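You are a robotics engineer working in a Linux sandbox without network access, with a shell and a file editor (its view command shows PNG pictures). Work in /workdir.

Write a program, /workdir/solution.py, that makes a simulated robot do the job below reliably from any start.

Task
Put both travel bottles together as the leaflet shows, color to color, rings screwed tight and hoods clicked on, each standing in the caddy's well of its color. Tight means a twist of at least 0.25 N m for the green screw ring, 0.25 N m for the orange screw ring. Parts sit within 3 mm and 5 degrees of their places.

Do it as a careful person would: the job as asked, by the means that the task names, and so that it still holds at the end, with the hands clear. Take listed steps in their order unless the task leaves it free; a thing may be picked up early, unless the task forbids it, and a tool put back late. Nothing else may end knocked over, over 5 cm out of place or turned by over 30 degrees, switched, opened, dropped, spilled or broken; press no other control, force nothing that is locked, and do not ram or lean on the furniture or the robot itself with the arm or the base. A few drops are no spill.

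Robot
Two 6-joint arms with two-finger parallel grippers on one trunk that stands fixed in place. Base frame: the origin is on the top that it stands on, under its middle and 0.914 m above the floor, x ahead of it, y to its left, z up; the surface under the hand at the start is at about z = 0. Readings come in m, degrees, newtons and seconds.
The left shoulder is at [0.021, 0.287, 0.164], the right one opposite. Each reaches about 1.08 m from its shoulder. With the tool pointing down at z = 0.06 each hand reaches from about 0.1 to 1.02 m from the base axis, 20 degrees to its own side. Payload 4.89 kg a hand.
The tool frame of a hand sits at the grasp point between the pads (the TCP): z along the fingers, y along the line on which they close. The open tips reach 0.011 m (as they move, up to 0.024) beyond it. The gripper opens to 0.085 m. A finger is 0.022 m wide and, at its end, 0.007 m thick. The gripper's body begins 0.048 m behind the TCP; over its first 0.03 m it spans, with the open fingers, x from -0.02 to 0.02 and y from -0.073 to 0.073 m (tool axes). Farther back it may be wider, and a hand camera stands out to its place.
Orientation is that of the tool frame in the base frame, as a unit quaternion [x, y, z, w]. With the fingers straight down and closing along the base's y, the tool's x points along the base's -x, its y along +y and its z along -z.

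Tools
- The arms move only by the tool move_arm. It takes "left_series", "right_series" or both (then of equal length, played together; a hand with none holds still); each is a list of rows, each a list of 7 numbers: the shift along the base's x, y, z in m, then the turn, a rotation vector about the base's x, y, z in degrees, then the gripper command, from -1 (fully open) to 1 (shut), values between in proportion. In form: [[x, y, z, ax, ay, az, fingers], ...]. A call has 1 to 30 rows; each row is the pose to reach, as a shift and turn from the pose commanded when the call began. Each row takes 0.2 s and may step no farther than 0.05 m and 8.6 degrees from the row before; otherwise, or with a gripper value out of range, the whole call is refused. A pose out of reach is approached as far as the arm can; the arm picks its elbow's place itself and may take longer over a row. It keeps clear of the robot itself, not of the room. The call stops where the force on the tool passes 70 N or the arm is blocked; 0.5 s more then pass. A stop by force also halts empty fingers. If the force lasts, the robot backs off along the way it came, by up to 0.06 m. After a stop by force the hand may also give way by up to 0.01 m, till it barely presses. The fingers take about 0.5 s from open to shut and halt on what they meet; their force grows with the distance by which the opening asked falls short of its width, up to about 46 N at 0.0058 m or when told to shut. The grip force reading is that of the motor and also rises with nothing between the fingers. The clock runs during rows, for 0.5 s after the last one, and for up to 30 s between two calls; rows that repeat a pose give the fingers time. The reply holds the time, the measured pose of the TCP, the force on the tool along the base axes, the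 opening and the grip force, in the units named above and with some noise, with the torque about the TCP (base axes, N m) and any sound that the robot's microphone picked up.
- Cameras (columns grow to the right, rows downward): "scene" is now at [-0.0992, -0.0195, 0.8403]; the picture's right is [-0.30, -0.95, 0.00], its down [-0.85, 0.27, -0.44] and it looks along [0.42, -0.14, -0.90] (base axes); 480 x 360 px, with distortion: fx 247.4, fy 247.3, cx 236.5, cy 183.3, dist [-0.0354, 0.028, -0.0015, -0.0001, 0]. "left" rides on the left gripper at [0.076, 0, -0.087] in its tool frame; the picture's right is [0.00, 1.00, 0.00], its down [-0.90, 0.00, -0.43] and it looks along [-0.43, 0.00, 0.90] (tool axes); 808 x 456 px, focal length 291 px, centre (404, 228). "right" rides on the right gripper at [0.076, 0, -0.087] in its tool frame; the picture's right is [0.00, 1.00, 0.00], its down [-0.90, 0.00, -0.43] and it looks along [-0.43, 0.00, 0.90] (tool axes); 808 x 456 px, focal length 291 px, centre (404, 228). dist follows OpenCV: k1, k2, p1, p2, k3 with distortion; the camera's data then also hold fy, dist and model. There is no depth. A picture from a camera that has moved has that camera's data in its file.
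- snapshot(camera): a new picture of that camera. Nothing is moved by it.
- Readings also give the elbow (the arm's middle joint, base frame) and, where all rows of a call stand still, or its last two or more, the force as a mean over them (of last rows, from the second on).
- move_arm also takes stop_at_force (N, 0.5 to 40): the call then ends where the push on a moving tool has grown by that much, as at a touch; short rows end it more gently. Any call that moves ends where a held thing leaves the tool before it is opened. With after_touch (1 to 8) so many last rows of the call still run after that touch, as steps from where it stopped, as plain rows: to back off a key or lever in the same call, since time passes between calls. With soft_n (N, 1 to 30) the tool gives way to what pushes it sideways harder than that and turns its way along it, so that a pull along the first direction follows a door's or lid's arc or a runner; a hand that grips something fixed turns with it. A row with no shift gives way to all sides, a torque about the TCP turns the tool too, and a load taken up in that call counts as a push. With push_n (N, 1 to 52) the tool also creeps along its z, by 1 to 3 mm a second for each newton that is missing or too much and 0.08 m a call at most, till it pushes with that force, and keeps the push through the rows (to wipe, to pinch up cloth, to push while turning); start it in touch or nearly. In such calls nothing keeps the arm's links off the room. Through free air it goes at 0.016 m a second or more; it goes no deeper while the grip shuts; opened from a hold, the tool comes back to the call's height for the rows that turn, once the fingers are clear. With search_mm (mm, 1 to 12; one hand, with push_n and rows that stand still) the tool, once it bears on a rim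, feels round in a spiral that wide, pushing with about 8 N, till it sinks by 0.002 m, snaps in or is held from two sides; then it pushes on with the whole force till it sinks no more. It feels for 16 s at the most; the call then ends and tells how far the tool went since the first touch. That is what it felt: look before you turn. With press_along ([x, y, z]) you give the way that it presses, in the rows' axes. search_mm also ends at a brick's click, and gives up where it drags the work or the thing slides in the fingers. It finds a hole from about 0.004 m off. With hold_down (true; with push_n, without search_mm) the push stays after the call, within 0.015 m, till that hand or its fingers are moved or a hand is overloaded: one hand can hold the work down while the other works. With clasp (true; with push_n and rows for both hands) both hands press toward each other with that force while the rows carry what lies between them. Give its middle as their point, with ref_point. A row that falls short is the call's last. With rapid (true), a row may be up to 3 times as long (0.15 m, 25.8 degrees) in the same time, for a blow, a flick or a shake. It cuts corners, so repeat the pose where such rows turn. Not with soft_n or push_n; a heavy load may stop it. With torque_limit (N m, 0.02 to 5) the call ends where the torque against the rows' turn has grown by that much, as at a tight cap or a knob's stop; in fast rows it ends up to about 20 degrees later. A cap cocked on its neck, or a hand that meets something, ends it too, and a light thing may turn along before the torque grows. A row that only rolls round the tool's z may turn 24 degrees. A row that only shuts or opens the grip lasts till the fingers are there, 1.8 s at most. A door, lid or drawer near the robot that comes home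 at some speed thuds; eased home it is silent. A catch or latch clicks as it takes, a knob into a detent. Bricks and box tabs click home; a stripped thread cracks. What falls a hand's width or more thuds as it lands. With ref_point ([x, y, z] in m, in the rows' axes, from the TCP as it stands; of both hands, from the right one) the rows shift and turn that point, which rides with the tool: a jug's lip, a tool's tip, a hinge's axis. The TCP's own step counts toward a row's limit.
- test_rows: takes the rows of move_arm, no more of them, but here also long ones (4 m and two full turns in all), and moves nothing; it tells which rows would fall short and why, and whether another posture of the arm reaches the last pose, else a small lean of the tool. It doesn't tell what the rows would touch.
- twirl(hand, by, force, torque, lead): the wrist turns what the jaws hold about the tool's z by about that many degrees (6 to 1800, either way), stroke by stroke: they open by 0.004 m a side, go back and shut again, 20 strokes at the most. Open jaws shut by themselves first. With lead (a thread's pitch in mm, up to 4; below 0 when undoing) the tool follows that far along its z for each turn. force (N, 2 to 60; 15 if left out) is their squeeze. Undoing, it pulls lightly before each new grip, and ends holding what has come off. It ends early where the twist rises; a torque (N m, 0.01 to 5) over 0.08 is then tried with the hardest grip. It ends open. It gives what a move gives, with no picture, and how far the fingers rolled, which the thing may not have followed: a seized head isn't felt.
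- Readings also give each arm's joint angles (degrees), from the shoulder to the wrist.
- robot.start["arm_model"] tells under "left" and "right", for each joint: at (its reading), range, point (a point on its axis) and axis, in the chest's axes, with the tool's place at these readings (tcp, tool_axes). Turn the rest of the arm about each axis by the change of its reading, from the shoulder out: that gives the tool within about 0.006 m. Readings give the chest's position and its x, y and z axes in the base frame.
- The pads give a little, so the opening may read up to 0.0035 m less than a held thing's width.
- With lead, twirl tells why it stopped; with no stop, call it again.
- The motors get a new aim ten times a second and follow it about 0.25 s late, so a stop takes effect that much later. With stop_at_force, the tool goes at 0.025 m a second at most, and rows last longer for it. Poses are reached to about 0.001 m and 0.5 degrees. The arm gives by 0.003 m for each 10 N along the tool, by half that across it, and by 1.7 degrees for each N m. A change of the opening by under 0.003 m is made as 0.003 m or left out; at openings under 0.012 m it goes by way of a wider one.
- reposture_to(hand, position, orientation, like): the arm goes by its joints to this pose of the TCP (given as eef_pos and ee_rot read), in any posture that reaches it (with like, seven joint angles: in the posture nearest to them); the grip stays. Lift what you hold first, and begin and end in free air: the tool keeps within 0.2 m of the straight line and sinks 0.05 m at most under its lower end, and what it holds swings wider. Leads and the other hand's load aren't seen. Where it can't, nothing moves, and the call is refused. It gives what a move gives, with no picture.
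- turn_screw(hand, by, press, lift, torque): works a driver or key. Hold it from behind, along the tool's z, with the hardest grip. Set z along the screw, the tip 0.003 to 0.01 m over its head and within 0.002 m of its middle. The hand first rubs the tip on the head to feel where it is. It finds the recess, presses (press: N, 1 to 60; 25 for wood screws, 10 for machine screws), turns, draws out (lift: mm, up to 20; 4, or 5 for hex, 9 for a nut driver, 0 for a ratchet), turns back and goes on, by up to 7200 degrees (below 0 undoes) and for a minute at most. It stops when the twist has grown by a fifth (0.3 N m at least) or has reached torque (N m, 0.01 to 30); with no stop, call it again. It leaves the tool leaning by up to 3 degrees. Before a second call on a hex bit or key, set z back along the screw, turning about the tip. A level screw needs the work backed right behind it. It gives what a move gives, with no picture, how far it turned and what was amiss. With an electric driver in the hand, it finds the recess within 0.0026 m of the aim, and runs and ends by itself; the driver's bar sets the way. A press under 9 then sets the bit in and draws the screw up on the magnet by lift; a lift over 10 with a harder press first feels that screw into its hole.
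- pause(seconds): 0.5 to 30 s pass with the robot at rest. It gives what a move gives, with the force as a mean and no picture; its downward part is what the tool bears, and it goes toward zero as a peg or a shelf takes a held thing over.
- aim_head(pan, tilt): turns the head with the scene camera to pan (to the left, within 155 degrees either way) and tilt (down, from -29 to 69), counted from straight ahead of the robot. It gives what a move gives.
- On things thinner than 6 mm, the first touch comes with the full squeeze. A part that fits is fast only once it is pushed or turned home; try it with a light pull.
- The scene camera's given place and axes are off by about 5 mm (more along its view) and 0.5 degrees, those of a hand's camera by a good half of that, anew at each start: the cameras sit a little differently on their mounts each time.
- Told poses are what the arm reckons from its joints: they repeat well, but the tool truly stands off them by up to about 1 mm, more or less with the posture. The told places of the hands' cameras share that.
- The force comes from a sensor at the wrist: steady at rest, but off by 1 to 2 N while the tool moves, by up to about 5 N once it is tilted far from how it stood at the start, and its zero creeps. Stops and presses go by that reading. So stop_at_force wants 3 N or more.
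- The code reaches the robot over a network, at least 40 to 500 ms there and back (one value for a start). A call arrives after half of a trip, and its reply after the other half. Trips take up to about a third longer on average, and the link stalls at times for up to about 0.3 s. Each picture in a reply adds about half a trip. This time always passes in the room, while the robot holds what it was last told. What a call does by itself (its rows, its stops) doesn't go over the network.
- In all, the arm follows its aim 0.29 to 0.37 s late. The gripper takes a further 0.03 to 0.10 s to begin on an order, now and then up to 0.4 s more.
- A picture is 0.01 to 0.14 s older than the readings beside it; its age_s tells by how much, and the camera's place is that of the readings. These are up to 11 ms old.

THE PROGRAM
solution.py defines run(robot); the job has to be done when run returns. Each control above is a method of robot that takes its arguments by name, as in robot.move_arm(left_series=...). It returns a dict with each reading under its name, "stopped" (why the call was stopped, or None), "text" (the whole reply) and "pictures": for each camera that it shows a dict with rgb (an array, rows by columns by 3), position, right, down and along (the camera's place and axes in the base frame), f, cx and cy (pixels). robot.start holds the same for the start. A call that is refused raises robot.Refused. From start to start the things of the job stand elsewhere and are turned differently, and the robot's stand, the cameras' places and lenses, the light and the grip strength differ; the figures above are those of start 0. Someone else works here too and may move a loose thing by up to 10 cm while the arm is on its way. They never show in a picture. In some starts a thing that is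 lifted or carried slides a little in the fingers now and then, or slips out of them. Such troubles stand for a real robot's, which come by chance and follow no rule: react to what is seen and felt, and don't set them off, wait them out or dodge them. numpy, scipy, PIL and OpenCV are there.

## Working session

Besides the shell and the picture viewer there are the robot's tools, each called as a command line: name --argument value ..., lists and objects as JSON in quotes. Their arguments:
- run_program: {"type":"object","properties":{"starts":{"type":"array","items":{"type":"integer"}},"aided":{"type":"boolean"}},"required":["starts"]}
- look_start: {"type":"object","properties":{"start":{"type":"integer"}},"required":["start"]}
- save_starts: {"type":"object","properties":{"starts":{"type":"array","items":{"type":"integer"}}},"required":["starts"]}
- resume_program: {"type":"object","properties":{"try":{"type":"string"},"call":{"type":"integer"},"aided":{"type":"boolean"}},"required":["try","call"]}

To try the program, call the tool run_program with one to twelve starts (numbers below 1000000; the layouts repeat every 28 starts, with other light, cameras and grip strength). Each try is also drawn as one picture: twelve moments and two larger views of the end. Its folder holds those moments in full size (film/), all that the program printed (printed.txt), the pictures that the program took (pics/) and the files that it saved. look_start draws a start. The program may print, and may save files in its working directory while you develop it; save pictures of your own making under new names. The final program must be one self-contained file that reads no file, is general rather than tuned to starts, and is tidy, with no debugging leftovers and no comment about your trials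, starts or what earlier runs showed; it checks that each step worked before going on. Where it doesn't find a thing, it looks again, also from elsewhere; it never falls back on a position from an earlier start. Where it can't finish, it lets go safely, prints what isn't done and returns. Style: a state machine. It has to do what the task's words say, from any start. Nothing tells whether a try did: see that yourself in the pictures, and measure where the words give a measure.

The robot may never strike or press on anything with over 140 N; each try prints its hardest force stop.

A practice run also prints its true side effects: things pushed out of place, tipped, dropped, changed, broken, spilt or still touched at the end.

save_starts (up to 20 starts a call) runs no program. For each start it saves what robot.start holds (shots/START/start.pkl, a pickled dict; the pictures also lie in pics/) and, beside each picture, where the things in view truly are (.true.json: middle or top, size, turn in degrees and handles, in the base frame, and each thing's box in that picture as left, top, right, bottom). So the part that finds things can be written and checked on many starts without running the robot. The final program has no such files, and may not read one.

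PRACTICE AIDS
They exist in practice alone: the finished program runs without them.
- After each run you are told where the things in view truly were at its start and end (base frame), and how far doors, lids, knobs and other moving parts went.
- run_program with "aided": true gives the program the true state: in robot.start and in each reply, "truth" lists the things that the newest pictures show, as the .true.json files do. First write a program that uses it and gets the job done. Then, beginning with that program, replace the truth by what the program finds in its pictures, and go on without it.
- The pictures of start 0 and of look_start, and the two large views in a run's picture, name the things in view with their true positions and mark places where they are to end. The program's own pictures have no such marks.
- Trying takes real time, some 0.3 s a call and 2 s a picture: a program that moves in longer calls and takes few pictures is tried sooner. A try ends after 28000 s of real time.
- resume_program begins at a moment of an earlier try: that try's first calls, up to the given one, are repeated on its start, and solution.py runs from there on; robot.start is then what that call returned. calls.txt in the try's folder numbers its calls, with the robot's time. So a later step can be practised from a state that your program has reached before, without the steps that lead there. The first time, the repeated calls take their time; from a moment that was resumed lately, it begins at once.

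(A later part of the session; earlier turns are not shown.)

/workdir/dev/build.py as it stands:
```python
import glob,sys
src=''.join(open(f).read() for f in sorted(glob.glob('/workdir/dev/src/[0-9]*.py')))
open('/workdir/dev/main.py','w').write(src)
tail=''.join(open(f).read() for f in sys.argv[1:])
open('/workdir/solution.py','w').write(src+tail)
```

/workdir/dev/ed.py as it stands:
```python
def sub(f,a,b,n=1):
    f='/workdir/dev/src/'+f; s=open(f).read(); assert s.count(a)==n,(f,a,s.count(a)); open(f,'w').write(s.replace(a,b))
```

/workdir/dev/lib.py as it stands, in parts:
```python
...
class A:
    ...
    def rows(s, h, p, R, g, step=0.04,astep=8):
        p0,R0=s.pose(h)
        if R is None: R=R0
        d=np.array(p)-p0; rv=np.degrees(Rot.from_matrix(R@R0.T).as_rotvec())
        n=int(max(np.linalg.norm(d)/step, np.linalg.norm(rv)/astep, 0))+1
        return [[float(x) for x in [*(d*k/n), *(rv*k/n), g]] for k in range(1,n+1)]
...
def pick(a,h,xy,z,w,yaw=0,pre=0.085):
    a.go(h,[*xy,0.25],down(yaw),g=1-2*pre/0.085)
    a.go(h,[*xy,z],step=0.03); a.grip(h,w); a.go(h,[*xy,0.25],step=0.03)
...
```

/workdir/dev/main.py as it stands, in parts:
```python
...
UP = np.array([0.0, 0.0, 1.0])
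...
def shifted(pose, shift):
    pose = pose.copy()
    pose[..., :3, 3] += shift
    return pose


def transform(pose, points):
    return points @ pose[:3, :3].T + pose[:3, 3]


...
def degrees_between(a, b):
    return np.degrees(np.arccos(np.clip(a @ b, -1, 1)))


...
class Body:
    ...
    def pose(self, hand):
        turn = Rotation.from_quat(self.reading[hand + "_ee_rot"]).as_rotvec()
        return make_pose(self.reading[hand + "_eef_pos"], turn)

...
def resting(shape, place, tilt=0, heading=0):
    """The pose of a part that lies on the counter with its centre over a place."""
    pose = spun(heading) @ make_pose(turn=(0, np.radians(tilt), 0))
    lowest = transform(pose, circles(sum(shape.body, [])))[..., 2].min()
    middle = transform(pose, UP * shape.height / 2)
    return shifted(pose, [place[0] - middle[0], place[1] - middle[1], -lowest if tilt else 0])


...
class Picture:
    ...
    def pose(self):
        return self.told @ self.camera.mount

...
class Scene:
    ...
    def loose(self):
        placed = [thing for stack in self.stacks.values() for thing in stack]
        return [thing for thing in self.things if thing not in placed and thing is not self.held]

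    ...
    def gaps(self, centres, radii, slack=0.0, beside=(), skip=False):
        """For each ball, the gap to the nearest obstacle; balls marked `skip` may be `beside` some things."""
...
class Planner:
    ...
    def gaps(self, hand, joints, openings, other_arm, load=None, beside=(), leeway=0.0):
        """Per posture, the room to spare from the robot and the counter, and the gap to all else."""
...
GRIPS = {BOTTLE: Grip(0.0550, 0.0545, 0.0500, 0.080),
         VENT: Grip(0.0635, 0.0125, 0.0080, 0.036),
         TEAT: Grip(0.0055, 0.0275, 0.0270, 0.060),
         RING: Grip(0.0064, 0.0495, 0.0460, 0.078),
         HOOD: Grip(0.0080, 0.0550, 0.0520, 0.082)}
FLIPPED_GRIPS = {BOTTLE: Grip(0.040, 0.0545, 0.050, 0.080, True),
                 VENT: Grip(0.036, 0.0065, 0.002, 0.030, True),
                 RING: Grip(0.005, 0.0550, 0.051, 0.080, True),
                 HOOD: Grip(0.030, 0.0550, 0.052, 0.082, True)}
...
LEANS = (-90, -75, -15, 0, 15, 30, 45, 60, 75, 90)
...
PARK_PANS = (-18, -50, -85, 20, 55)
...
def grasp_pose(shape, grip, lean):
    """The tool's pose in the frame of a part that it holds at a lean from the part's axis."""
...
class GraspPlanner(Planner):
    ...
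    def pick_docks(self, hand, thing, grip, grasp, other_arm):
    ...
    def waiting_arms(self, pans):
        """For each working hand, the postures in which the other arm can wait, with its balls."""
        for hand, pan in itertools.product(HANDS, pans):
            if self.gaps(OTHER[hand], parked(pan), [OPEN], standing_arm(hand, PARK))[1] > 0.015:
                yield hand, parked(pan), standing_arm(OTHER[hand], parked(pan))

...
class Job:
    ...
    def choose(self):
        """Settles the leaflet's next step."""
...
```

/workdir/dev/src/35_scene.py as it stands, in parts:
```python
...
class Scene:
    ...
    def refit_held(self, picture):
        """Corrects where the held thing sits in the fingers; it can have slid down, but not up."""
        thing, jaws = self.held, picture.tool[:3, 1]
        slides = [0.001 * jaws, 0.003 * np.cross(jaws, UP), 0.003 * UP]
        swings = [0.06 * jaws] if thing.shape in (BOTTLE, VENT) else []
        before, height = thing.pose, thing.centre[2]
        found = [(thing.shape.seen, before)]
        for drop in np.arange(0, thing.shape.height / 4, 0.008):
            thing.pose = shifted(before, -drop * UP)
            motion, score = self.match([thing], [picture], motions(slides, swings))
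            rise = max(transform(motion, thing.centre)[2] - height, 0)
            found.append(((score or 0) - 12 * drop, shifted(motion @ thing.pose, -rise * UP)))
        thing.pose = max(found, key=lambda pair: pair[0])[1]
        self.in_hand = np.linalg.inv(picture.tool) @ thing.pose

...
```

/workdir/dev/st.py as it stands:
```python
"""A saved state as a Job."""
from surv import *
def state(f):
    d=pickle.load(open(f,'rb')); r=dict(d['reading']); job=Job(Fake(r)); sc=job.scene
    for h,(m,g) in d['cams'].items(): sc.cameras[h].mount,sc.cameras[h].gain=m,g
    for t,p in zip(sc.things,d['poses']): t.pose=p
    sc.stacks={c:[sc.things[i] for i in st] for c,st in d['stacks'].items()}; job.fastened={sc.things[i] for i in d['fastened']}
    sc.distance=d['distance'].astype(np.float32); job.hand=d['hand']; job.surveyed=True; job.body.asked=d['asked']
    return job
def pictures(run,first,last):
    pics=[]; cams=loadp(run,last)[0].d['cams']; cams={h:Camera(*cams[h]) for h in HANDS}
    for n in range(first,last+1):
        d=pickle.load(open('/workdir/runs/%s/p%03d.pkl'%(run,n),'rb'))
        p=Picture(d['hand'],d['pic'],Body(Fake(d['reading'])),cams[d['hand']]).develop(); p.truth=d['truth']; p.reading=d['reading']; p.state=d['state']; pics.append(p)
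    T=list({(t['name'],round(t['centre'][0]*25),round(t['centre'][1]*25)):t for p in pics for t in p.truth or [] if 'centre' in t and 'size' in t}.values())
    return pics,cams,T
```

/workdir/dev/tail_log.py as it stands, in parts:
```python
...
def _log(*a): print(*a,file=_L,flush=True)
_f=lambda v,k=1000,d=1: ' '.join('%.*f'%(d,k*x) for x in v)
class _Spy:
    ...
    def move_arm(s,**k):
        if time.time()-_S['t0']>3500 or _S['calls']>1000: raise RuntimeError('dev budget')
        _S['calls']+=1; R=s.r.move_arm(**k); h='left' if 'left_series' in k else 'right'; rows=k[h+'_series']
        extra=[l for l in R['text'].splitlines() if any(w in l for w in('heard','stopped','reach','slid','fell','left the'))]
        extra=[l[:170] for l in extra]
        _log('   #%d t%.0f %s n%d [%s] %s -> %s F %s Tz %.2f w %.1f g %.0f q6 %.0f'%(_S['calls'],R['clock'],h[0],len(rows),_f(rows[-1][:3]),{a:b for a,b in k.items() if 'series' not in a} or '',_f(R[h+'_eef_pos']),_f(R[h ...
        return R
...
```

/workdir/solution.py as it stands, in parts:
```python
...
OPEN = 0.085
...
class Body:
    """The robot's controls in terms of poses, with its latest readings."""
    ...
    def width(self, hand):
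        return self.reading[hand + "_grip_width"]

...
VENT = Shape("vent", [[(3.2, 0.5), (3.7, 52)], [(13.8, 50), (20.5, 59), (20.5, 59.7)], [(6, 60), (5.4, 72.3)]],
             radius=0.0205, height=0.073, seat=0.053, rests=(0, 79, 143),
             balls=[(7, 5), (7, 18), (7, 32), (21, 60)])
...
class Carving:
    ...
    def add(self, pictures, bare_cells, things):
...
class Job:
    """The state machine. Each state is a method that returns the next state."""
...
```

```bash
cd /workdir && python3 - <<'EOF'
import sys; sys.path.insert(0,'/workdir/dev')
from ed import sub
sub('35_scene.py','''            rise = max(transform(motion, thing.centre)[2] - height, 0)
            found.append(((score or 0) - 12 * drop, shifted(motion @ thing.pose, -rise * UP)))
''','''            sunk = height - transform(motion, thing.centre)[2]
            found.append(((score or 0) - 12 * drop, shifted(motion @ thing.pose, min(sunk, 0.001) * UP)))
''')
sub('35_scene.py','''"""Corrects where the held thing sits in the fingers; it can have slid down, but not up."""''','''"""Corrects where the held thing sits in the fingers; of its height, only a clear slide down counts."""''')
EOF
python3 dev/build.py dev/tail_log.py
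cat > tmp/t59.py <<'EOF'
import sys; sys.path.insert(0,'/workdir/dev')
from st import *
for f in sys.argv[1:]:
    job=state(f)
    for k in range(4):
      t0=time.time()
      try:
        r=job.choose(); t=job.transfer; print(r.__name__,t.thing,t.hand,'lean %.0f'%degrees_between(-t.pick.pose[:3,2],t.thing.pose[:3,2]),t.tries,t.cost,'%.0fs'%(time.time()-t0)); break
      except Trouble as e: print(e,'%.0fs'%(time.time()-t0))
EOF
OMP_NUM_THREADS=1 python3 tmp/t59.py runs/026_start0/s108.pkl runs/026_start4/s146.pkl; cat dev/moves.py | head -30; ls dev
```

```text
I find no clear grasp for a vent 9s
approach blue vent right lean 15 2 3.7664934768113967 3s
I find no clear grasp for a teat 8s
approach grey teat right lean 30 2 4.832424981132491 1s
"""True moves of parts while they were not in a hand."""
import sys,pickle,glob,numpy as np
for run in sorted(glob.glob('/workdir/runs/%s*'%sys.argv[1])):
    last={}; out=[]
    for f in sorted(glob.glob(run+'/p*.pkl')):
        d=pickle.load(open(f,'rb')); held=d['held'] is not None
        for t in d['truth'] or []:
            if 'centre' not in t or not any(k in t['name'] for k in ('travel','ring','hood','caddy','stand','leaflet')): continue
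            c=np.array(t['centre']); k=t['name']
            if k in last and c[2]<0.0555+0.2*('leaf' in k) and np.linalg.norm(c-last[k][0])>0.004: out.append('  %s %s %s: %s -> %s tilt %s (since %s)'%(f[-8:-4],d['state'],k,last[k][0].round(3),c.round(3),t.get('tilt'),last[k][1]))
            last[k]=(c,f[-8:-4])
    print(run.split('/')[-1]); print('\n'.join(out))
__pycache__
build.py
crop.py
ed.py
kin.py
lib.py
main.py
mont.py
moves.py
off.py
ov.py
rect.py
smont.py
src
src_old
st.py
surv.py
tail_guard.py
tail_log.py
tail_survey.py
tail_truth.py
view.py
```

```bash
cd /workdir && ls shots | wc -l; cat > tmp/t68.py <<'EOF'
import sys; sys.path.insert(0,'/workdir/dev')
from st import *
import json
job=state(sys.argv[1]); sc=job.scene; pl=job.planner; pl.leeway=0.018
name,tilt=sys.argv[2],float(sys.argv[3])
th=[t for t in sc.loose() if t.shape.name==name][0]
for t in sc.loose(): t.pose=None
arms=list(pl.waiting_arms(PARK_PANS[:3]))
xs=np.arange(-0.08,0.62,0.03); ys=np.arange(-0.62,0.5,0.03); rng=np.random.default_rng(0); out=[]
for x in xs[::-1]:
    row=''
    for y in ys[::-1]:
        th.pose=resting(th.shape,(x,y),tilt,rng.uniform(0,360)); c=th.centre
        if min(np.hypot(x-0.06,abs(y)-0.42)-0.075,np.hypot(x,y)-0.05)<th.shape.radius: row+='O'; continue
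        if sc.gaps(np.array([[x,y,0.02]]),0.0,0.0,[th],True)[0]<th.shape.radius-0.008: row+='#'; continue
        ok='X'
        for grips,ch in ((GRIPS,'.'),(FLIPPED_GRIPS,'f')):
          if th.shape in grips and ok=='X':
            grip=grips[th.shape]
            for (hand,park,other),lean in itertools.product(sorted(arms,key=lambda a:(a[0]=='left')!=(y>0)),sorted(LEANS,key=lambda l:abs(l-tilt*0.6))):
                if pl.pick_docks(hand,th,grip,grasp_pose(th.shape,grip,lean),other): ok=ch if abs(lean)<50 else (':' if ch=='.' else 'F'); break
        row+=ok
    print('%5.2f '%x+' '.join(row),flush=True)
print('      y from %.2f to %.2f'%(ys[-1],ys[0]))
EOF
export OMP_NUM_THREADS=1; (timeout 560 python3 tmp/t68.py runs/026_start0/s051.pkl ring 0 > tmp/o0.txt 2>&1 & timeout 560 python3 tmp/t68.py runs/026_start0/s051.pkl teat 0 > tmp/o1.txt 2>&1; wait); cat tmp/o0.txt tmp/o1.txt | cut -c1-220
```

```text
28
 0.61 . . : # # # # # # # # # # # # # # # # # # # # # # # # # . . . . . . . . . .
 0.58 . . # # # # # # # # # # # # # # # # # # # # # # # . # . . . . . . . . . . .
 0.55 . . # # # # # # # # # # # # # # # . . . . . . . . . . . . . . . . . . . . .
 0.52 . . # # # # # # # # # # # # # # # . . . . . . . . . . . . . . . . . . . . .
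 0.49 . # # # # # # # # # # # # # # # # . . . . . . . . . . . . . . . . . . . . .
 0.46 . # # # # # # # # # # # # # # # # . . . . . . . . # # # # # . . . . . . . .
 0.43 . # # # # # # # # # # # # # # # # . . . . . . . . # # # # # # . . . . . . .
 0.40 . . # # # # # # # # # # # # # # # . . . . . . . . # # # # # . . . . . . . .
 0.37 . . . . . . . . . . . . . . . . . # . . . . . . . . . . . . . . . . . . . .
 0.34 . . . . . . . . . . . . . . . # # # # . . . . . . . . . . . . . . . . . . .
 0.31 . . . . . . . . . . . . . . . # # # # X . . . . . . . . . . . . . . . . . .
 0.28 . . . . . . . . . . . . . . . # # # # # . . . . . . . . . . . . . . . . . .
 0.25 . . . . . . . . . . . . . . . . # # # # # . . . . . . . . . . . . . . . . .
 0.22 . . . . . . . . . . . . . . . . . # # # # . . . . . . . . . . . . . . . . .
 0.19 . . . . . . . . . . . . . . . . . # # # # . . . . . . . . . . . . . . . . .
 0.16 . . O O . . . . . . . . . . . . . . . . . . . . . . . . . . O O . . . . . .
 0.13 O O O O O . . . . . . . . . . . . . . . . . . . . . . . O O O O O . . . . .
 0.10 O O O O O O . . . . . . . . . . . . . . . . . . . . . . O O O O O O . . . .
 0.07 O O O O O O . . . . . . . . . . O O . . . . . . . . . O O O O O O O . . . .
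 0.04 O O O O O O . . . . . . . . . O O O O . . . . . . . . O O O O O O O . . . .
 0.01 O O O O O O . . . . . . . . O O O O O . . . . . . . . . O O O O O O . . . .
-0.02 . O O O O . . . . . . . . . O O O O O . . . . . . . . . . O O O O . . . . .
-0.05 . . . . . . . . . . . . . . . O O O O . . . . . . . . . . . . . . . . . . .
-0.08 . . . . . . . . . . . . . . . . X X . . . . . . . . . . . . . . . . . . . .
      y from 0.49 to -0.62
 0.61 . . : # # # # # # # # # # # # # # # # # # # # # # # # # . . . . . . . . . .
 0.58 . . . # # # # # # # # # # # # # X # # # # # # . . . . . . . . . . . . . . .
 0.55 . . # # # # # # # # # # # # # # X . . . . . . . . . . . . . . . . . . . . .
 0.52 . . # # # # # # # # # # # # # # # . . . . . . . . . . . . . . . . . . . . .
 0.49 . . # # # # # # # # # # # # # # # . . . . . . . . . . . . . . . . . . . . .
 0.46 . # # # # # # # # # # # # # # # # . . . . . . . . # # # # # . . . . . . . .
 0.43 . # # # # # # # # # # # # # # # # . . . . . . . . # # # # # . . . . . . . .
 0.40 . . # # # # # # # # # # # # # # # . . . . . . . . # # # # # . . . . . . . .
 0.37 . . . . . . . . . . . . . . . . . . . . . . . . . . . . . . . . . . . . . .
 0.34 . . . . . . . . . . . . . . . . # # # . . . . . . . . . . . . . . . . . . .
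 0.31 . . . . . . . . . . . . . . . # # # # X . . . . . . . . . . . . . . . . . .
 0.28 . . . . . . . . . . . . . . . . # # # # . . . . . . . . . . . . . . . . . .
 0.25 . . . . . . . . . . . . . . . . X # # # # . . . . . . . . . . . . . . . . .
 0.22 . . . . . . . . . . . . . . . . . # # # # . . . . . . . . . . . . . . . . .
 0.19 . . . . . . . . . . . . . . . . . . # # # . . . . . . . . . . . . . . . . .
 0.16 . . . . . . . . . . . . . . . . . . . . . . . . . . . . . . . . . . . . . .
 0.13 . O O O O . . . . . . . . . . . . . . . . . . . . . . . . O O O O . . . . .
 0.10 O O O O O O . . . . . . . . . . . . . . . . . . . . . . O O O O O O . . . .
 0.07 O O O O O O . . . . . . . . . . . X . . . . . . . . . . O O O O O O . . . .
 0.04 O O O O O O . . . . . . . . . O O O O . . . . . . . . . O O O O O O . . . .
 0.01 O O O O O O . . . . . . . . . O O O O . . . . . . . . . O O O O O O . . . .
-0.02 . O O O O . . . . . . . . . . O O O O . . . . . . . . . . O O O O . . . . .
-0.05 . . . . . . . . . . . . . . . O O O . . . . . . . . . . . . . . . . . . . .
-0.08 . . . . . . . . . . . . . . . . X . . . . . . . . . . . . . . . . . . . . .
      y from 0.49 to -0.62
```

```bash
cd /workdir; for s in 0 3 12; do grep -h real runs/026_start$s/log.txt | tail -1; done; sed -i 's/>3500/>7000/g; s/>1000: raise/>1500: raise/g' dev/tail_log.py && cat > dev/tail_drop.py <<'EOF'


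# ================= dev: drops on purpose
_D=dict(rng=None,plan={},done=set(),job=None)
_init=Job.__init__
def _dinit(self,robot):
    _init(self,robot); _D['job']=self; _D['rng']=np.random.default_rng(int(1e7*abs(robot.start['left_eef_pos'][0]*robot.start['right_eef_pos'][1]))+int(np.sum(robot.start['pictures']['left']['rgb'][::7,::7])))
Job.__init__=_dinit
_send=Body.send
def _dsend(self,hand,rows,**o):
    sc=_D['job'].scene; th=sc.held; rng=_D['rng']
    if th is not None and sc.holder==hand and id(th) not in _D['done'] and len(rows)>=3 and not o:
        if id(th) not in _D['plan']: _D['plan'][id(th)]=rng.choice(['no','grasp','carry'],p=[0.6,0.1,0.3])
        if _D['plan'][id(th)]==_S['state']:
            _D['done'].add(id(th)); k=len(rows) if _S['state']=='grasp' else int(rng.integers(2,len(rows)+1)); asked=self.asked[hand]
            f=lambda w:float(np.clip(1-2*w/OPEN,-1,1)); wide=min(OPEN,self.width(hand)+0.012+0.02*(th.shape is VENT))
            self.reading=self.robot.move_arm(**{hand+'_series':[[*map(float,r),f(wide if i>=k-2 else asked)] for i,r in enumerate(rows[:k])]})
            self.aim[hand]=self.pose(hand); _send(self,hand,np.zeros((2,6))); _log('DROP',th,_f(self.pose(hand)[:3,3]))
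            self.reading['stopped']='dev drop'; return False
    return _send(self,hand,rows,**o)
Body.send=_dsend
EOF
python3 dev/build.py dev/tail_log.py dev/tail_drop.py && python3 -c "import ast;ast.parse(open('solution.py').read())"; df -h /workdir | tail -1; du -sh runs
```

```text
RECOVER #493 real 1225
RECOVER #343 real 971
RECOVER #364 real 1150
/dev/vda        252G   14G   68G  18% /
13G	runs
```

run_program --starts '[28,29,30,31,32,33,34,35,36,37,38,39]' --aided true

```text
start 28: the program ran to its end; ended at 1643 s after 868 calls; force stops 0; side effects: none; picture: runs/027_start28/film.png
truly, at the start (base frame, m): bottle caddy middle [0.267, -0.042, 0.019], turned 36.0 degrees; green travel bottle middle [0.17, -0.491, 0.053], turned -55.0 degrees; bottle vent middle [0.481, -0.125, 0.036], turned 10.0 degrees; bottle teat middle [0.36, -0.482, 0.02], turned -83.0 degrees; orange travel bottle middle [0.119, 0.106, 0.053], turned 126.0 degrees; bottle vent middle [0.575, -0.192, 0.036], turned -57.0 degrees; bottle teat middle [0.208, 0.133, 0.02], turned 170.0 degrees; green screw ring middle [0.254, -0.354, 0.01], turned 29.0 degrees; green bottle hood middle [0.068, -0.21, 0.028], turned 77.0 degrees; orange screw ring middle [0.282, 0.229, 0.01], turned 67.0 degrees; orange bottle hood middle [0.239, -0.247, 0.028], turned 81.0 degrees; stretch wrap roll middle [0.75, -0.4, 0.075], turned 90.0 degrees; bottle leaflet middle [0.498, 0.217, 0.133], turned -93.0 degrees; packing tape roll middle [0.78, -0.52, 0.024], turned 90.0 degrees; label printer plug middle [0.68, -0.21, 0.068], turned 90.0 degrees; label roll cover middle [0.878, -0.23, 0.111], turned to -0.0 degrees (shut 0.0, open 100.0)
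truly, at the end (base frame, m): bottle caddy middle [0.268, -0.043, 0.019], turned 36.0 degrees; green travel bottle middle [0.228, -0.073, 0.059], turned -98.0 degrees; bottle vent middle [0.308, -0.013, 0.089], turned 176.0 degrees; bottle teat middle [0.307, -0.012, 0.133], turned -120.0 degrees; orange travel bottle middle [0.307, -0.012, 0.059], turned 108.0 degrees; bottle vent middle [0.229, -0.073, 0.089], turned -37.0 degrees; green screw ring middle [0.228, -0.073, 0.108], turned -125.0 degrees; green bottle hood middle [0.228, -0.073, 0.131], turned -107.0 degrees; orange screw ring middle [0.307, -0.012, 0.108], turned -143.0 degrees; orange bottle hood middle [0.571, -0.103, 0.027], turned -56.0 degrees; sealed water bottle middle [0.65, 0.49, 0.101], turned 90.0 degrees; drying stand middle [0.43, -0.325, 0.034], turned -90.0 degrees; bottle leaflet middle [0.498, 0.217, 0.133], turned -93.0 degrees; stretch wrap roll middle [0.75, -0.4, 0.075], turned 90.0 degrees
truly, parts that move: label roll cover turns from 0 (shut) to 100 (open) degrees: -0 at the start, -0 to -0 on the way, -0 at the end; wrap top drawer slides from 0 (shut) to 430 (open) mm: 0 at the start, 0 to 0 on the way, 0 at the end; wrap second drawer slides from 0 (shut) to 430 (open) mm: 0 at the start, 0 to 0 on the way, 0 at the end; serving drawer slides from 0 (shut) to 430 (open) mm: 0 at the start, 0 to 0 on the way, 0 at the end; scan button slides from 0 (shut) to 2 (open) mm: -0 at the start, -0 to -0 on the way, -0 at the end
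Setback: the right arm was stopped on its way: dev drop.
Setback: the orange bottle is not where it was.
Setback: the right arm was stopped on its way: dev drop.
Setback: the blue vent does not sit in its place.
Setback: the grey teat stopped 4 mm short of its place.
Setback: the left arm was stopped on its way: dev drop.
Setback: the right arm was stopped on its way: dev drop.
Setback: the right arm was stopped on its way: dev drop.
Setback: the orange hood does not click.
Setback: the orange hood is not where it was.
Setback: the green hood stopped 12 mm short of its place.
Setback: I find no clear grasp for a hood.
Both bottles are put together and stand in their wells.

start 29: the program ran to its end; ended at 1361 s after 704 calls; force stops 0; side effects: travel teat1 is still touched; picture: runs/027_start29/film.png
truly, at the start (base frame, m): bottle caddy middle [0.422, 0.148, 0.019], turned -142.0 degrees; green travel bottle middle [0.17, 0.05, 0.053], turned -76.0 degrees; bottle vent middle [0.249, 0.137, 0.036], turned 90.0 degrees; bottle teat middle [0.165, 0.156, 0.02], turned 87.0 degrees; bottle vent middle [0.264, -0.068, 0.036], turned 72.0 degrees; bottle teat middle [0.206, 0.221, 0.02], turned 13.0 degrees; green screw ring middle [0.183, -0.117, 0.01], turned -86.0 degrees; green bottle hood middle [0.037, -0.164, 0.028], turned -104.0 degrees; orange bottle hood middle [0.37, -0.278, 0.028], turned 6.0 degrees; stretch wrap roll middle [0.7, -0.15, 0.075], turned 90.0 degrees; label printer plug middle [0.63, 0.04, 0.068], turned 90.0 degrees; card terminal plug middle [0.63, 0.5, 0.068], turned 90.0 degrees; bottle leaflet middle [0.429, 0.525, 0.133], turned -90.0 degrees; drying stand middle [0.38, -0.075, 0.034], turned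 -90.0 degrees; sealed water bottle middle [0.6, 0.74, 0.101], turned 90.0 degrees; label printer cord middle [0.702, 0.033, 0.011]
truly, at the end (base frame, m): bottle caddy middle [0.422, 0.148, 0.019], turned -142.0 degrees; green travel bottle middle [0.462, 0.178, 0.059], turned -35.0 degrees; bottle vent middle [0.383, 0.116, 0.089], turned 81.0 degrees; bottle teat middle [0.457, 0.462, 0.375], turned -123.0 degrees; orange travel bottle middle [0.383, 0.117, 0.059], turned 77.0 degrees; bottle vent middle [0.462, 0.178, 0.089], turned 111.0 degrees; bottle teat middle [0.379, 0.253, 0.012], turned -57.0 degrees; green screw ring middle [0.183, -0.117, 0.01], turned -86.0 degrees; green bottle hood middle [0.037, -0.164, 0.028], turned -104.0 degrees; orange screw ring middle [0.261, 0.551, 0.01], turned -101.0 degrees; orange bottle hood middle [0.37, -0.278, 0.028], turned 6.0 degrees; pothos cutting middle [0.446, -0.586, 0.115], turned 90.0 degrees; bottle leaflet middle [0.432, 0.53, 0.133], turned -89.0 degrees; glass plant bowl middle [0.445, -0.6, 0.063], turned 90.0 degrees
truly, parts that move: label roll cover turns from 0 (shut) to 100 (open) degrees: -0 at the start, -0 to -0 on the way, -0 at the end; label text dial turns from -60 (shut) to 60 (open) degrees: -60 at the start, -60 to -60 on the way, -60 at the end; scan button slides from 0 (shut) to 2 (open) mm: -0 at the start, -0 to -0 on the way, -0 at the end; label printer print button slides from 0 (shut) to 2 (open) mm: -0 at the start, -0 to -0 on the way, -0 at the end
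Setback: the orange bottle is not where it was.
Setback: the right arm was stopped on its way: dev drop.
Setback: the left arm was stopped on its way: dev drop.
Setback: the left arm was stopped on its way: dev drop.
Setback: the fingers did not get a good grip on the grey teat.
Setback: the fingers did not get a good grip on the grey teat.
Not done for the green bottle: put in the teat, put in the ring, put in the hood.
Not done for the orange bottle: put in the teat, put in the ring, put in the hood.

start 30: the program ran to its end; ended at 1032 s after 592 calls; force stops 0; side effects: none; picture: runs/027_start30/film.png
truly, at the start (base frame, m): bottle caddy middle [0.498, -0.031, 0.019], turned -166.0 degrees; green travel bottle middle [0.514, -0.398, 0.053], turned 158.0 degrees; bottle vent middle [0.14, -0.242, 0.036], turned -93.0 degrees; bottle teat middle [0.276, -0.001, 0.02], turned 79.0 degrees; orange travel bottle middle [0.253, 0.089, 0.053], turned 48.0 degrees; bottle vent middle [0.315, -0.215, 0.036], turned -76.0 degrees; bottle teat middle [0.23, 0.182, 0.02], turned 151.0 degrees; green screw ring middle [0.229, -0.24, 0.01], turned 158.0 degrees; green bottle hood middle [0.29, -0.117, 0.028], turned 131.0 degrees; orange screw ring middle [0.247, 0.274, 0.01], turned 107.0 degrees; orange bottle hood middle [0.353, -0.456, 0.028], turned 88.0 degrees; pothos cutting middle [0.496, -0.786, 0.115], turned 90.0 degrees; bottle leaflet middle [0.412, 0.346, 0.133], turned -91.0 degrees; scanner cradle cord middle [0.738, 0.073, 0.011]; stretch wrap roll middle [0.75, -0.35, 0.075], turned 90.0 degrees; packing tape roll middle [0.78, -0.47, 0.024], turned 90.0 degrees
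truly, at the end (base frame, m): bottle caddy middle [0.5, -0.032, 0.019], turned -166.0 degrees; green travel bottle middle [0.548, -0.021, 0.059], turned -178.0 degrees; bottle vent middle [0.451, -0.045, 0.089], turned -105.0 degrees; orange travel bottle middle [0.452, -0.045, 0.059], turned 23.0 degrees; bottle vent middle [0.548, -0.021, 0.089], turned -55.0 degrees; bottle teat middle [0.451, -0.045, 0.133], turned 135.0 degrees; green screw ring middle [0.548, -0.021, 0.108], turned 93.0 degrees; green bottle hood middle [0.548, -0.021, 0.131], turned 159.0 degrees; orange screw ring middle [0.452, -0.045, 0.108], turned -105.0 degrees; orange bottle hood middle [0.452, -0.045, 0.131], turned 144.0 degrees; bottle leaflet middle [0.412, 0.346, 0.133], turned -91.0 degrees; sealed water bottle middle [0.65, 0.54, 0.101], turned 90.0 degrees; drying stand middle [0.43, -0.275, 0.034], turned -90.0 degrees; pothos cutting middle [0.496, -0.786, 0.115], turned 90.0 degrees; stretch wrap roll middle [0.75, -0.35, 0.075], turned 90.0 degrees
truly, parts that move: label roll cover turns from 0 (shut) to 100 (open) degrees: -0 at the start, -0 to -0 on the way, -0 at the end; scan button slides from 0 (shut) to 2 (open) mm: -0 at the start, -0 to -0 on the way, -0 at the end; serving drawer slides from 0 (shut) to 430 (open) mm: 0 at the start, 0 to 0 on the way, 0 at the end; wrap top drawer slides from 0 (shut) to 430 (open) mm: 0 at the start, 0 to 0 on the way, 0 at the end; wrap second drawer slides from 0 (shut) to 430 (open) mm: 0 at the start, 0 to 0 on the way, 0 at the end
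Setback: the green bottle is not where it was.
Setback: the right hand was stopped on its way out: dev drop.
Setback: the left arm was stopped on its way: dev drop.
Setback: the right arm fell short of a pose.
Setback: the right arm fell short of a pose.
Setback: the right hand was stopped on its way out: dev drop.
Setback: the right hand was stopped on its way out: dev drop.
Both bottles are put together and stand in their wells.

start 31: the program ran to its end; ended at 1913 s after 1037 calls; force stops 0; side effects: none; picture: runs/027_start31/film.png
truly, at the start (base frame, m): bottle caddy middle [0.432, -0.031, 0.019], turned -93.0 degrees; bottle vent middle [0.311, -0.308, 0.036], turned 32.0 degrees; bottle teat middle [0.384, -0.365, 0.02], turned -157.0 degrees; orange travel bottle middle [0.227, 0.106, 0.053], turned 115.0 degrees; bottle vent middle [0.065, -0.069, 0.036], turned 82.0 degrees; bottle teat middle [0.3, 0.255, 0.02], turned 9.0 degrees; green screw ring middle [0.311, -0.211, 0.01], turned 23.0 degrees; green bottle hood middle [0.215, -0.399, 0.028], turned 79.0 degrees; orange screw ring middle [0.328, 0.141, 0.01], turned -166.0 degrees; orange bottle hood middle [0.57, -0.315, 0.028], turned -19.0 degrees; stretch wrap roll middle [0.75, -0.3, 0.075], turned 90.0 degrees; packing tape roll middle [0.78, -0.42, 0.024], turned 90.0 degrees; drying stand middle [0.43, -0.225, 0.034], turned -90.0 degrees; scanner cradle cord middle [0.738, 0.123, 0.011]; bottle leaflet middle [0.484, 0.32, 0.133], turned -90.0 degrees; pothos cutting middle [0.496, -0.736, 0.115], turned 90.0 degrees
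truly, at the end (base frame, m): bottle caddy middle [0.433, -0.032, 0.019], turned -93.0 degrees; green travel bottle middle [0.436, 0.018, 0.059], turned -138.0 degrees; bottle vent middle [0.437, 0.018, 0.089], turned 68.0 degrees; bottle teat middle [0.429, -0.08, 0.133], turned -120.0 degrees; orange travel bottle middle [0.429, -0.081, 0.059], turned 82.0 degrees; bottle vent middle [0.43, -0.081, 0.089], turned 41.0 degrees; green screw ring middle [0.436, 0.018, 0.108], turned -149.0 degrees; green bottle hood middle [0.436, 0.018, 0.131], turned -48.0 degrees; orange screw ring middle [0.429, -0.081, 0.108], turned -6.0 degrees; orange bottle hood middle [0.291, -0.39, 0.027], turned 71.0 degrees; bottle leaflet middle [0.484, 0.32, 0.133], turned -90.0 degrees; sealed water bottle middle [0.65, 0.59, 0.101], turned 90.0 degrees; pothos cutting middle [0.496, -0.736, 0.115], turned 90.0 degrees; card terminal plug middle [0.68, 0.35, 0.068], turned 90.0 degrees; drying stand middle [0.431, -0.225, 0.034], turned -89.0 degrees; glass plant bowl middle [0.495, -0.75, 0.063], turned 90.0 degrees
truly, parts that move: label roll cover turns from 0 (shut) to 100 (open) degrees: -0 at the start, -0 to -0 on the way, -0 at the end; wrap top drawer slides from 0 (shut) to 430 (open) mm: 0 at the start, 0 to 0 on the way, 0 at the end; serving drawer slides from 0 (shut) to 430 (open) mm: 0 at the start, 0 to 0 on the way, 0 at the end; wrap second drawer slides from 0 (shut) to 430 (open) mm: 0 at the start, 0 to 0 on the way, 0 at the end; label text dial turns from -60 (shut) to 60 (open) degrees: -60 at the start, -60 to -60 on the way, -60 at the end; scan button slides from 0 (shut) to 2 (open) mm: -0 at the start, -0 to -0 on the way, -0 at the end
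Setback: the left arm was stopped on its way: dev drop.
Setback: the right arm was stopped on its way: dev drop.
Setback: the right arm was stopped on its way: dev drop.
Setback: the right hand was stopped on its way out: dev drop.
Setback: the fingers did not get a good grip on the green hood.
Not done for the green bottle: the last check.
Not done for the orange bottle: put in the hood.

start 32: the program ran to its end; ended at 1443 s after 709 calls; force stops 0; side effects: none; picture: runs/027_start32/film.png
truly, at the start (base frame, m): bottle caddy middle [0.306, -0.067, 0.019], turned -16.0 degrees; green travel bottle middle [0.138, -0.05, 0.053], turned 165.0 degrees; bottle vent middle [0.349, 0.049, 0.036], turned -7.0 degrees; bottle teat middle [0.528, -0.023, 0.02], turned -69.0 degrees; orange travel bottle middle [0.003, 0.107, 0.053], turned 109.0 degrees; bottle vent middle [0.489, -0.285, 0.036], turned 111.0 degrees; bottle teat middle [0.272, 0.061, 0.02], turned -55.0 degrees; green screw ring middle [0.143, -0.192, 0.01], turned 80.0 degrees; orange screw ring middle [0.232, 0.39, 0.01], turned 167.0 degrees; orange bottle hood middle [0.294, -0.27, 0.028], turned -156.0 degrees; label printer plug middle [0.63, -0.11, 0.068], turned 90.0 degrees; scanner cradle plug middle [0.63, 0.13, 0.068], turned 90.0 degrees; packing tape roll middle [0.73, -0.42, 0.024], turned 90.0 degrees; stretch wrap roll middle [0.7, -0.3, 0.075], turned 90.0 degrees; pothos cutting middle [0.446, -0.736, 0.115], turned 90.0 degrees; scanner cradle cord middle [0.688, 0.123, 0.011]
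truly, at the end (base frame, m): bottle caddy middle [0.307, -0.069, 0.019], turned -16.0 degrees; green travel bottle middle [0.259, -0.054, 0.059], turned 163.0 degrees; bottle teat middle [0.355, -0.082, 0.133], turned -70.0 degrees; orange travel bottle middle [0.356, -0.083, 0.059], turned 128.0 degrees; bottle vent middle [0.259, -0.054, 0.089], turned 136.0 degrees; bottle teat middle [0.259, -0.055, 0.133], turned -76.0 degrees; green screw ring middle [0.259, -0.054, 0.108], turned -119.0 degrees; green bottle hood middle [0.259, -0.054, 0.131], turned 46.0 degrees; orange screw ring middle [0.356, -0.083, 0.108], turned -105.0 degrees; orange bottle hood middle [0.356, -0.083, 0.131], turned -136.0 degrees; bottle leaflet middle [0.421, 0.337, 0.133], turned -91.0 degrees; sealed water bottle middle [0.6, 0.59, 0.101], turned 90.0 degrees; pothos cutting middle [0.446, -0.736, 0.115], turned 90.0 degrees; stretch wrap roll middle [0.7, -0.3, 0.075], turned 90.0 degrees; drying stand middle [0.38, -0.225, 0.034], turned -90.0 degrees; glass plant bowl middle [0.445, -0.75, 0.063], turned 90.0 degrees
truly, parts that move: label roll cover turns from 0 (shut) to 100 (open) degrees: -0 at the start, -0 to -0 on the way, -0 at the end; scan button slides from 0 (shut) to 2 (open) mm: -0 at the start, -0 to -0 on the way, -0 at the end; serving drawer slides from 0 (shut) to 430 (open) mm: 0 at the start, 0 to 0 on the way, 0 at the end; wrap top drawer slides from 0 (shut) to 430 (open) mm: 0 at the start, 0 to 0 on the way, 0 at the end; label text dial turns from -60 (shut) to 60 (open) degrees: -60 at the start, -60 to -60 on the way, -60 at the end
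Setback: the right arm was stopped on its way: dev drop.
Setback: the right arm was stopped on its way: dev drop.
Setback: the hand met something on its way to the blue vent.
Setback: the hand met something on its way to the blue vent.
Setback: the hand met something on its way to the blue vent.
Setback: I find no clear grasp for a vent.
Setback: the hand met something on its way to the blue vent.
Setback: the left arm was stopped on its way: dev drop.
Both bottles are put together and stand in their wells.

start 33: the program ran to its end; ended at 2536 s after 1260 calls; force stops 0; side effects: none; picture: runs/027_start33/film.png
truly, at the start (base frame, m): bottle caddy middle [0.252, -0.122, 0.019], turned -147.0 degrees; green travel bottle middle [0.208, -0.282, 0.053], turned -59.0 degrees; bottle vent middle [0.338, -0.254, 0.036], turned 158.0 degrees; bottle teat middle [0.427, -0.503, 0.02], turned -178.0 degrees; orange travel bottle middle [0.182, 0.016, 0.053], turned 166.0 degrees; bottle vent middle [0.522, -0.16, 0.036], turned 71.0 degrees; bottle teat middle [0.139, 0.277, 0.02], turned -7.0 degrees; green screw ring middle [0.191, -0.55, 0.01], turned 119.0 degrees; green bottle hood middle [0.243, -0.401, 0.028], turned 35.0 degrees; orange screw ring middle [0.172, 0.158, 0.01], turned -37.0 degrees; orange bottle hood middle [0.345, -0.396, 0.028], turned -159.0 degrees; drying stand middle [0.43, -0.325, 0.034], turned -90.0 degrees; bottle leaflet middle [0.43, 0.227, 0.133], turned -74.0 degrees
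truly, at the end (base frame, m): bottle caddy middle [0.252, -0.12, 0.019], turned -147.0 degrees; green travel bottle middle [0.294, -0.092, 0.059], turned 139.0 degrees; bottle teat middle [0.295, -0.092, 0.133], turned -119.0 degrees; orange travel bottle middle [0.211, -0.147, 0.059], turned -78.0 degrees; green screw ring middle [0.294, -0.092, 0.108], turned 27.0 degrees; green bottle hood middle [0.259, -0.333, 0.028], turned -157.0 degrees; orange screw ring middle [0.211, -0.147, 0.108], turned 112.0 degrees; orange bottle hood middle [0.211, -0.147, 0.131], turned -123.0 degrees; sealed water bottle middle [0.65, 0.49, 0.101], turned 90.0 degrees; drying stand middle [0.43, -0.325, 0.034], turned -90.0 degrees; bottle leaflet middle [0.43, 0.227, 0.133], turned -74.0 degrees; stretch wrap roll middle [0.75, -0.4, 0.075], turned 90.0 degrees; card terminal plug middle [0.68, 0.25, 0.068], turned 90.0 degrees
truly, parts that move: label roll cover turns from 0 (shut) to 100 (open) degrees: -0 at the start, -0 to -0 on the way, -0 at the end; scan button slides from 0 (shut) to 2 (open) mm: -0 at the start, -0 to -0 on the way, -0 at the end; serving drawer slides from 0 (shut) to 430 (open) mm: 0 at the start, 0 to 0 on the way, 0 at the end; label text dial turns from -60 (shut) to 60 (open) degrees: -60 at the start, -60 to -60 on the way, -60 at the end
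Setback: the green bottle is not where it was.
Setback: the right arm was stopped on its way: dev drop.
Setback: the right arm was stopped on its way: dev drop.
Setback: the left arm was stopped on its way: dev drop.
Setback: the blue vent does not sit in its place.
Setback: the right arm was stopped on its way: dev drop.
Setback: the left hand was stopped on its way out: dev drop.
Setback: the orange ring is not where it was.
Setback: the right arm was stopped on its way: dev drop.
Setback: the right arm was stopped on its way: dev drop.
Not done for the green bottle: put in the hood.
Not done for the orange bottle: the last check.

start 34: the program ran to its end; ended at 1096 s after 535 calls; force stops 0; side effects: travel green on the floor; picture: runs/027_start34/film.png
truly, at the start (base frame, m): bottle caddy middle [0.231, -0.022, 0.019], turned 140.0 degrees; green travel bottle middle [0.385, -0.077, 0.053], turned -74.0 degrees; bottle vent middle [0.577, -0.234, 0.036], turned 33.0 degrees; bottle teat middle [0.326, -0.371, 0.02], turned -123.0 degrees; bottle vent middle [0.456, 0.023, 0.036], turned 74.0 degrees; bottle teat middle [0.271, 0.31, 0.02], turned -18.0 degrees; green screw ring middle [0.215, -0.377, 0.01], turned 108.0 degrees; green bottle hood middle [0.052, -0.279, 0.028], turned 79.0 degrees; orange screw ring middle [0.176, 0.304, 0.01], turned 52.0 degrees; orange bottle hood middle [0.228, -0.237, 0.028], turned -94.0 degrees; card terminal plug middle [0.68, 0.35, 0.068], turned 90.0 degrees; drying stand middle [0.43, -0.225, 0.034], turned -90.0 degrees; scanner cradle plug middle [0.68, 0.13, 0.068], turned 90.0 degrees; bottle leaflet middle [0.491, 0.323, 0.133], turned -88.0 degrees; stretch wrap roll middle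 [0.75, -0.3, 0.075], turned 90.0 degrees; label printer plug middle [0.68, -0.11, 0.068], turned 90.0 degrees
truly, at the end (base frame, m): bottle caddy middle [0.231, -0.022, 0.019], turned 140.0 degrees; green travel bottle middle [-0.421, -0.691, -0.886], turned -36.0 degrees; bottle vent middle [0.577, -0.234, 0.036], turned 33.0 degrees; bottle teat middle [0.326, -0.371, 0.02], turned -123.0 degrees; orange travel bottle middle [0.193, 0.011, 0.059], turned 104.0 degrees; bottle vent middle [0.268, -0.054, 0.042], turned 54.0 degrees; bottle teat middle [0.271, 0.31, 0.02], turned -18.0 degrees; green screw ring middle [0.215, -0.377, 0.01], turned 108.0 degrees; green bottle hood middle [0.052, -0.279, 0.028], turned 79.0 degrees; orange screw ring middle [0.176, 0.304, 0.01], turned 52.0 degrees; orange bottle hood middle [0.228, -0.237, 0.028], turned -94.0 degrees; bottle leaflet middle [0.491, 0.324, 0.133], turned -88.0 degrees; sealed water bottle middle [0.65, 0.59, 0.101], turned 90.0 degrees; pothos cutting middle [0.496, -0.736, 0.115], turned 90.0 degrees; card terminal plug middle [0.68, 0.35, 0.068], turned 90.0 degrees; drying stand middle [0.43, -0.225, 0.034], turned -90.0 degrees
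truly, parts that move: label roll cover turns from 0 (shut) to 100 (open) degrees: -0 at the start, -0 to -0 on the way, -0 at the end; serving drawer slides from 0 (shut) to 430 (open) mm: 0 at the start, 0 to 0 on the way, 0 at the end; wrap top drawer slides from 0 (shut) to 430 (open) mm: 0 at the start, 0 to 0 on the way, 0 at the end; label text dial turns from -60 (shut) to 60 (open) degrees: -60 at the start, -60 to -60 on the way, -60 at the end; scan button slides from 0 (shut) to 2 (open) mm: -0 at the start, -0 to -0 on the way, -0 at the end
Setback: the left hand was stopped on its way out: stopped in row 6 (left hand): the held thing left the tool; the commanded pose is now the measured one.
Setback: the left arm was stopped on its way: dev drop.
Setback: the blue vent does not sit in its place.
Setback: I cannot find the blue vent.
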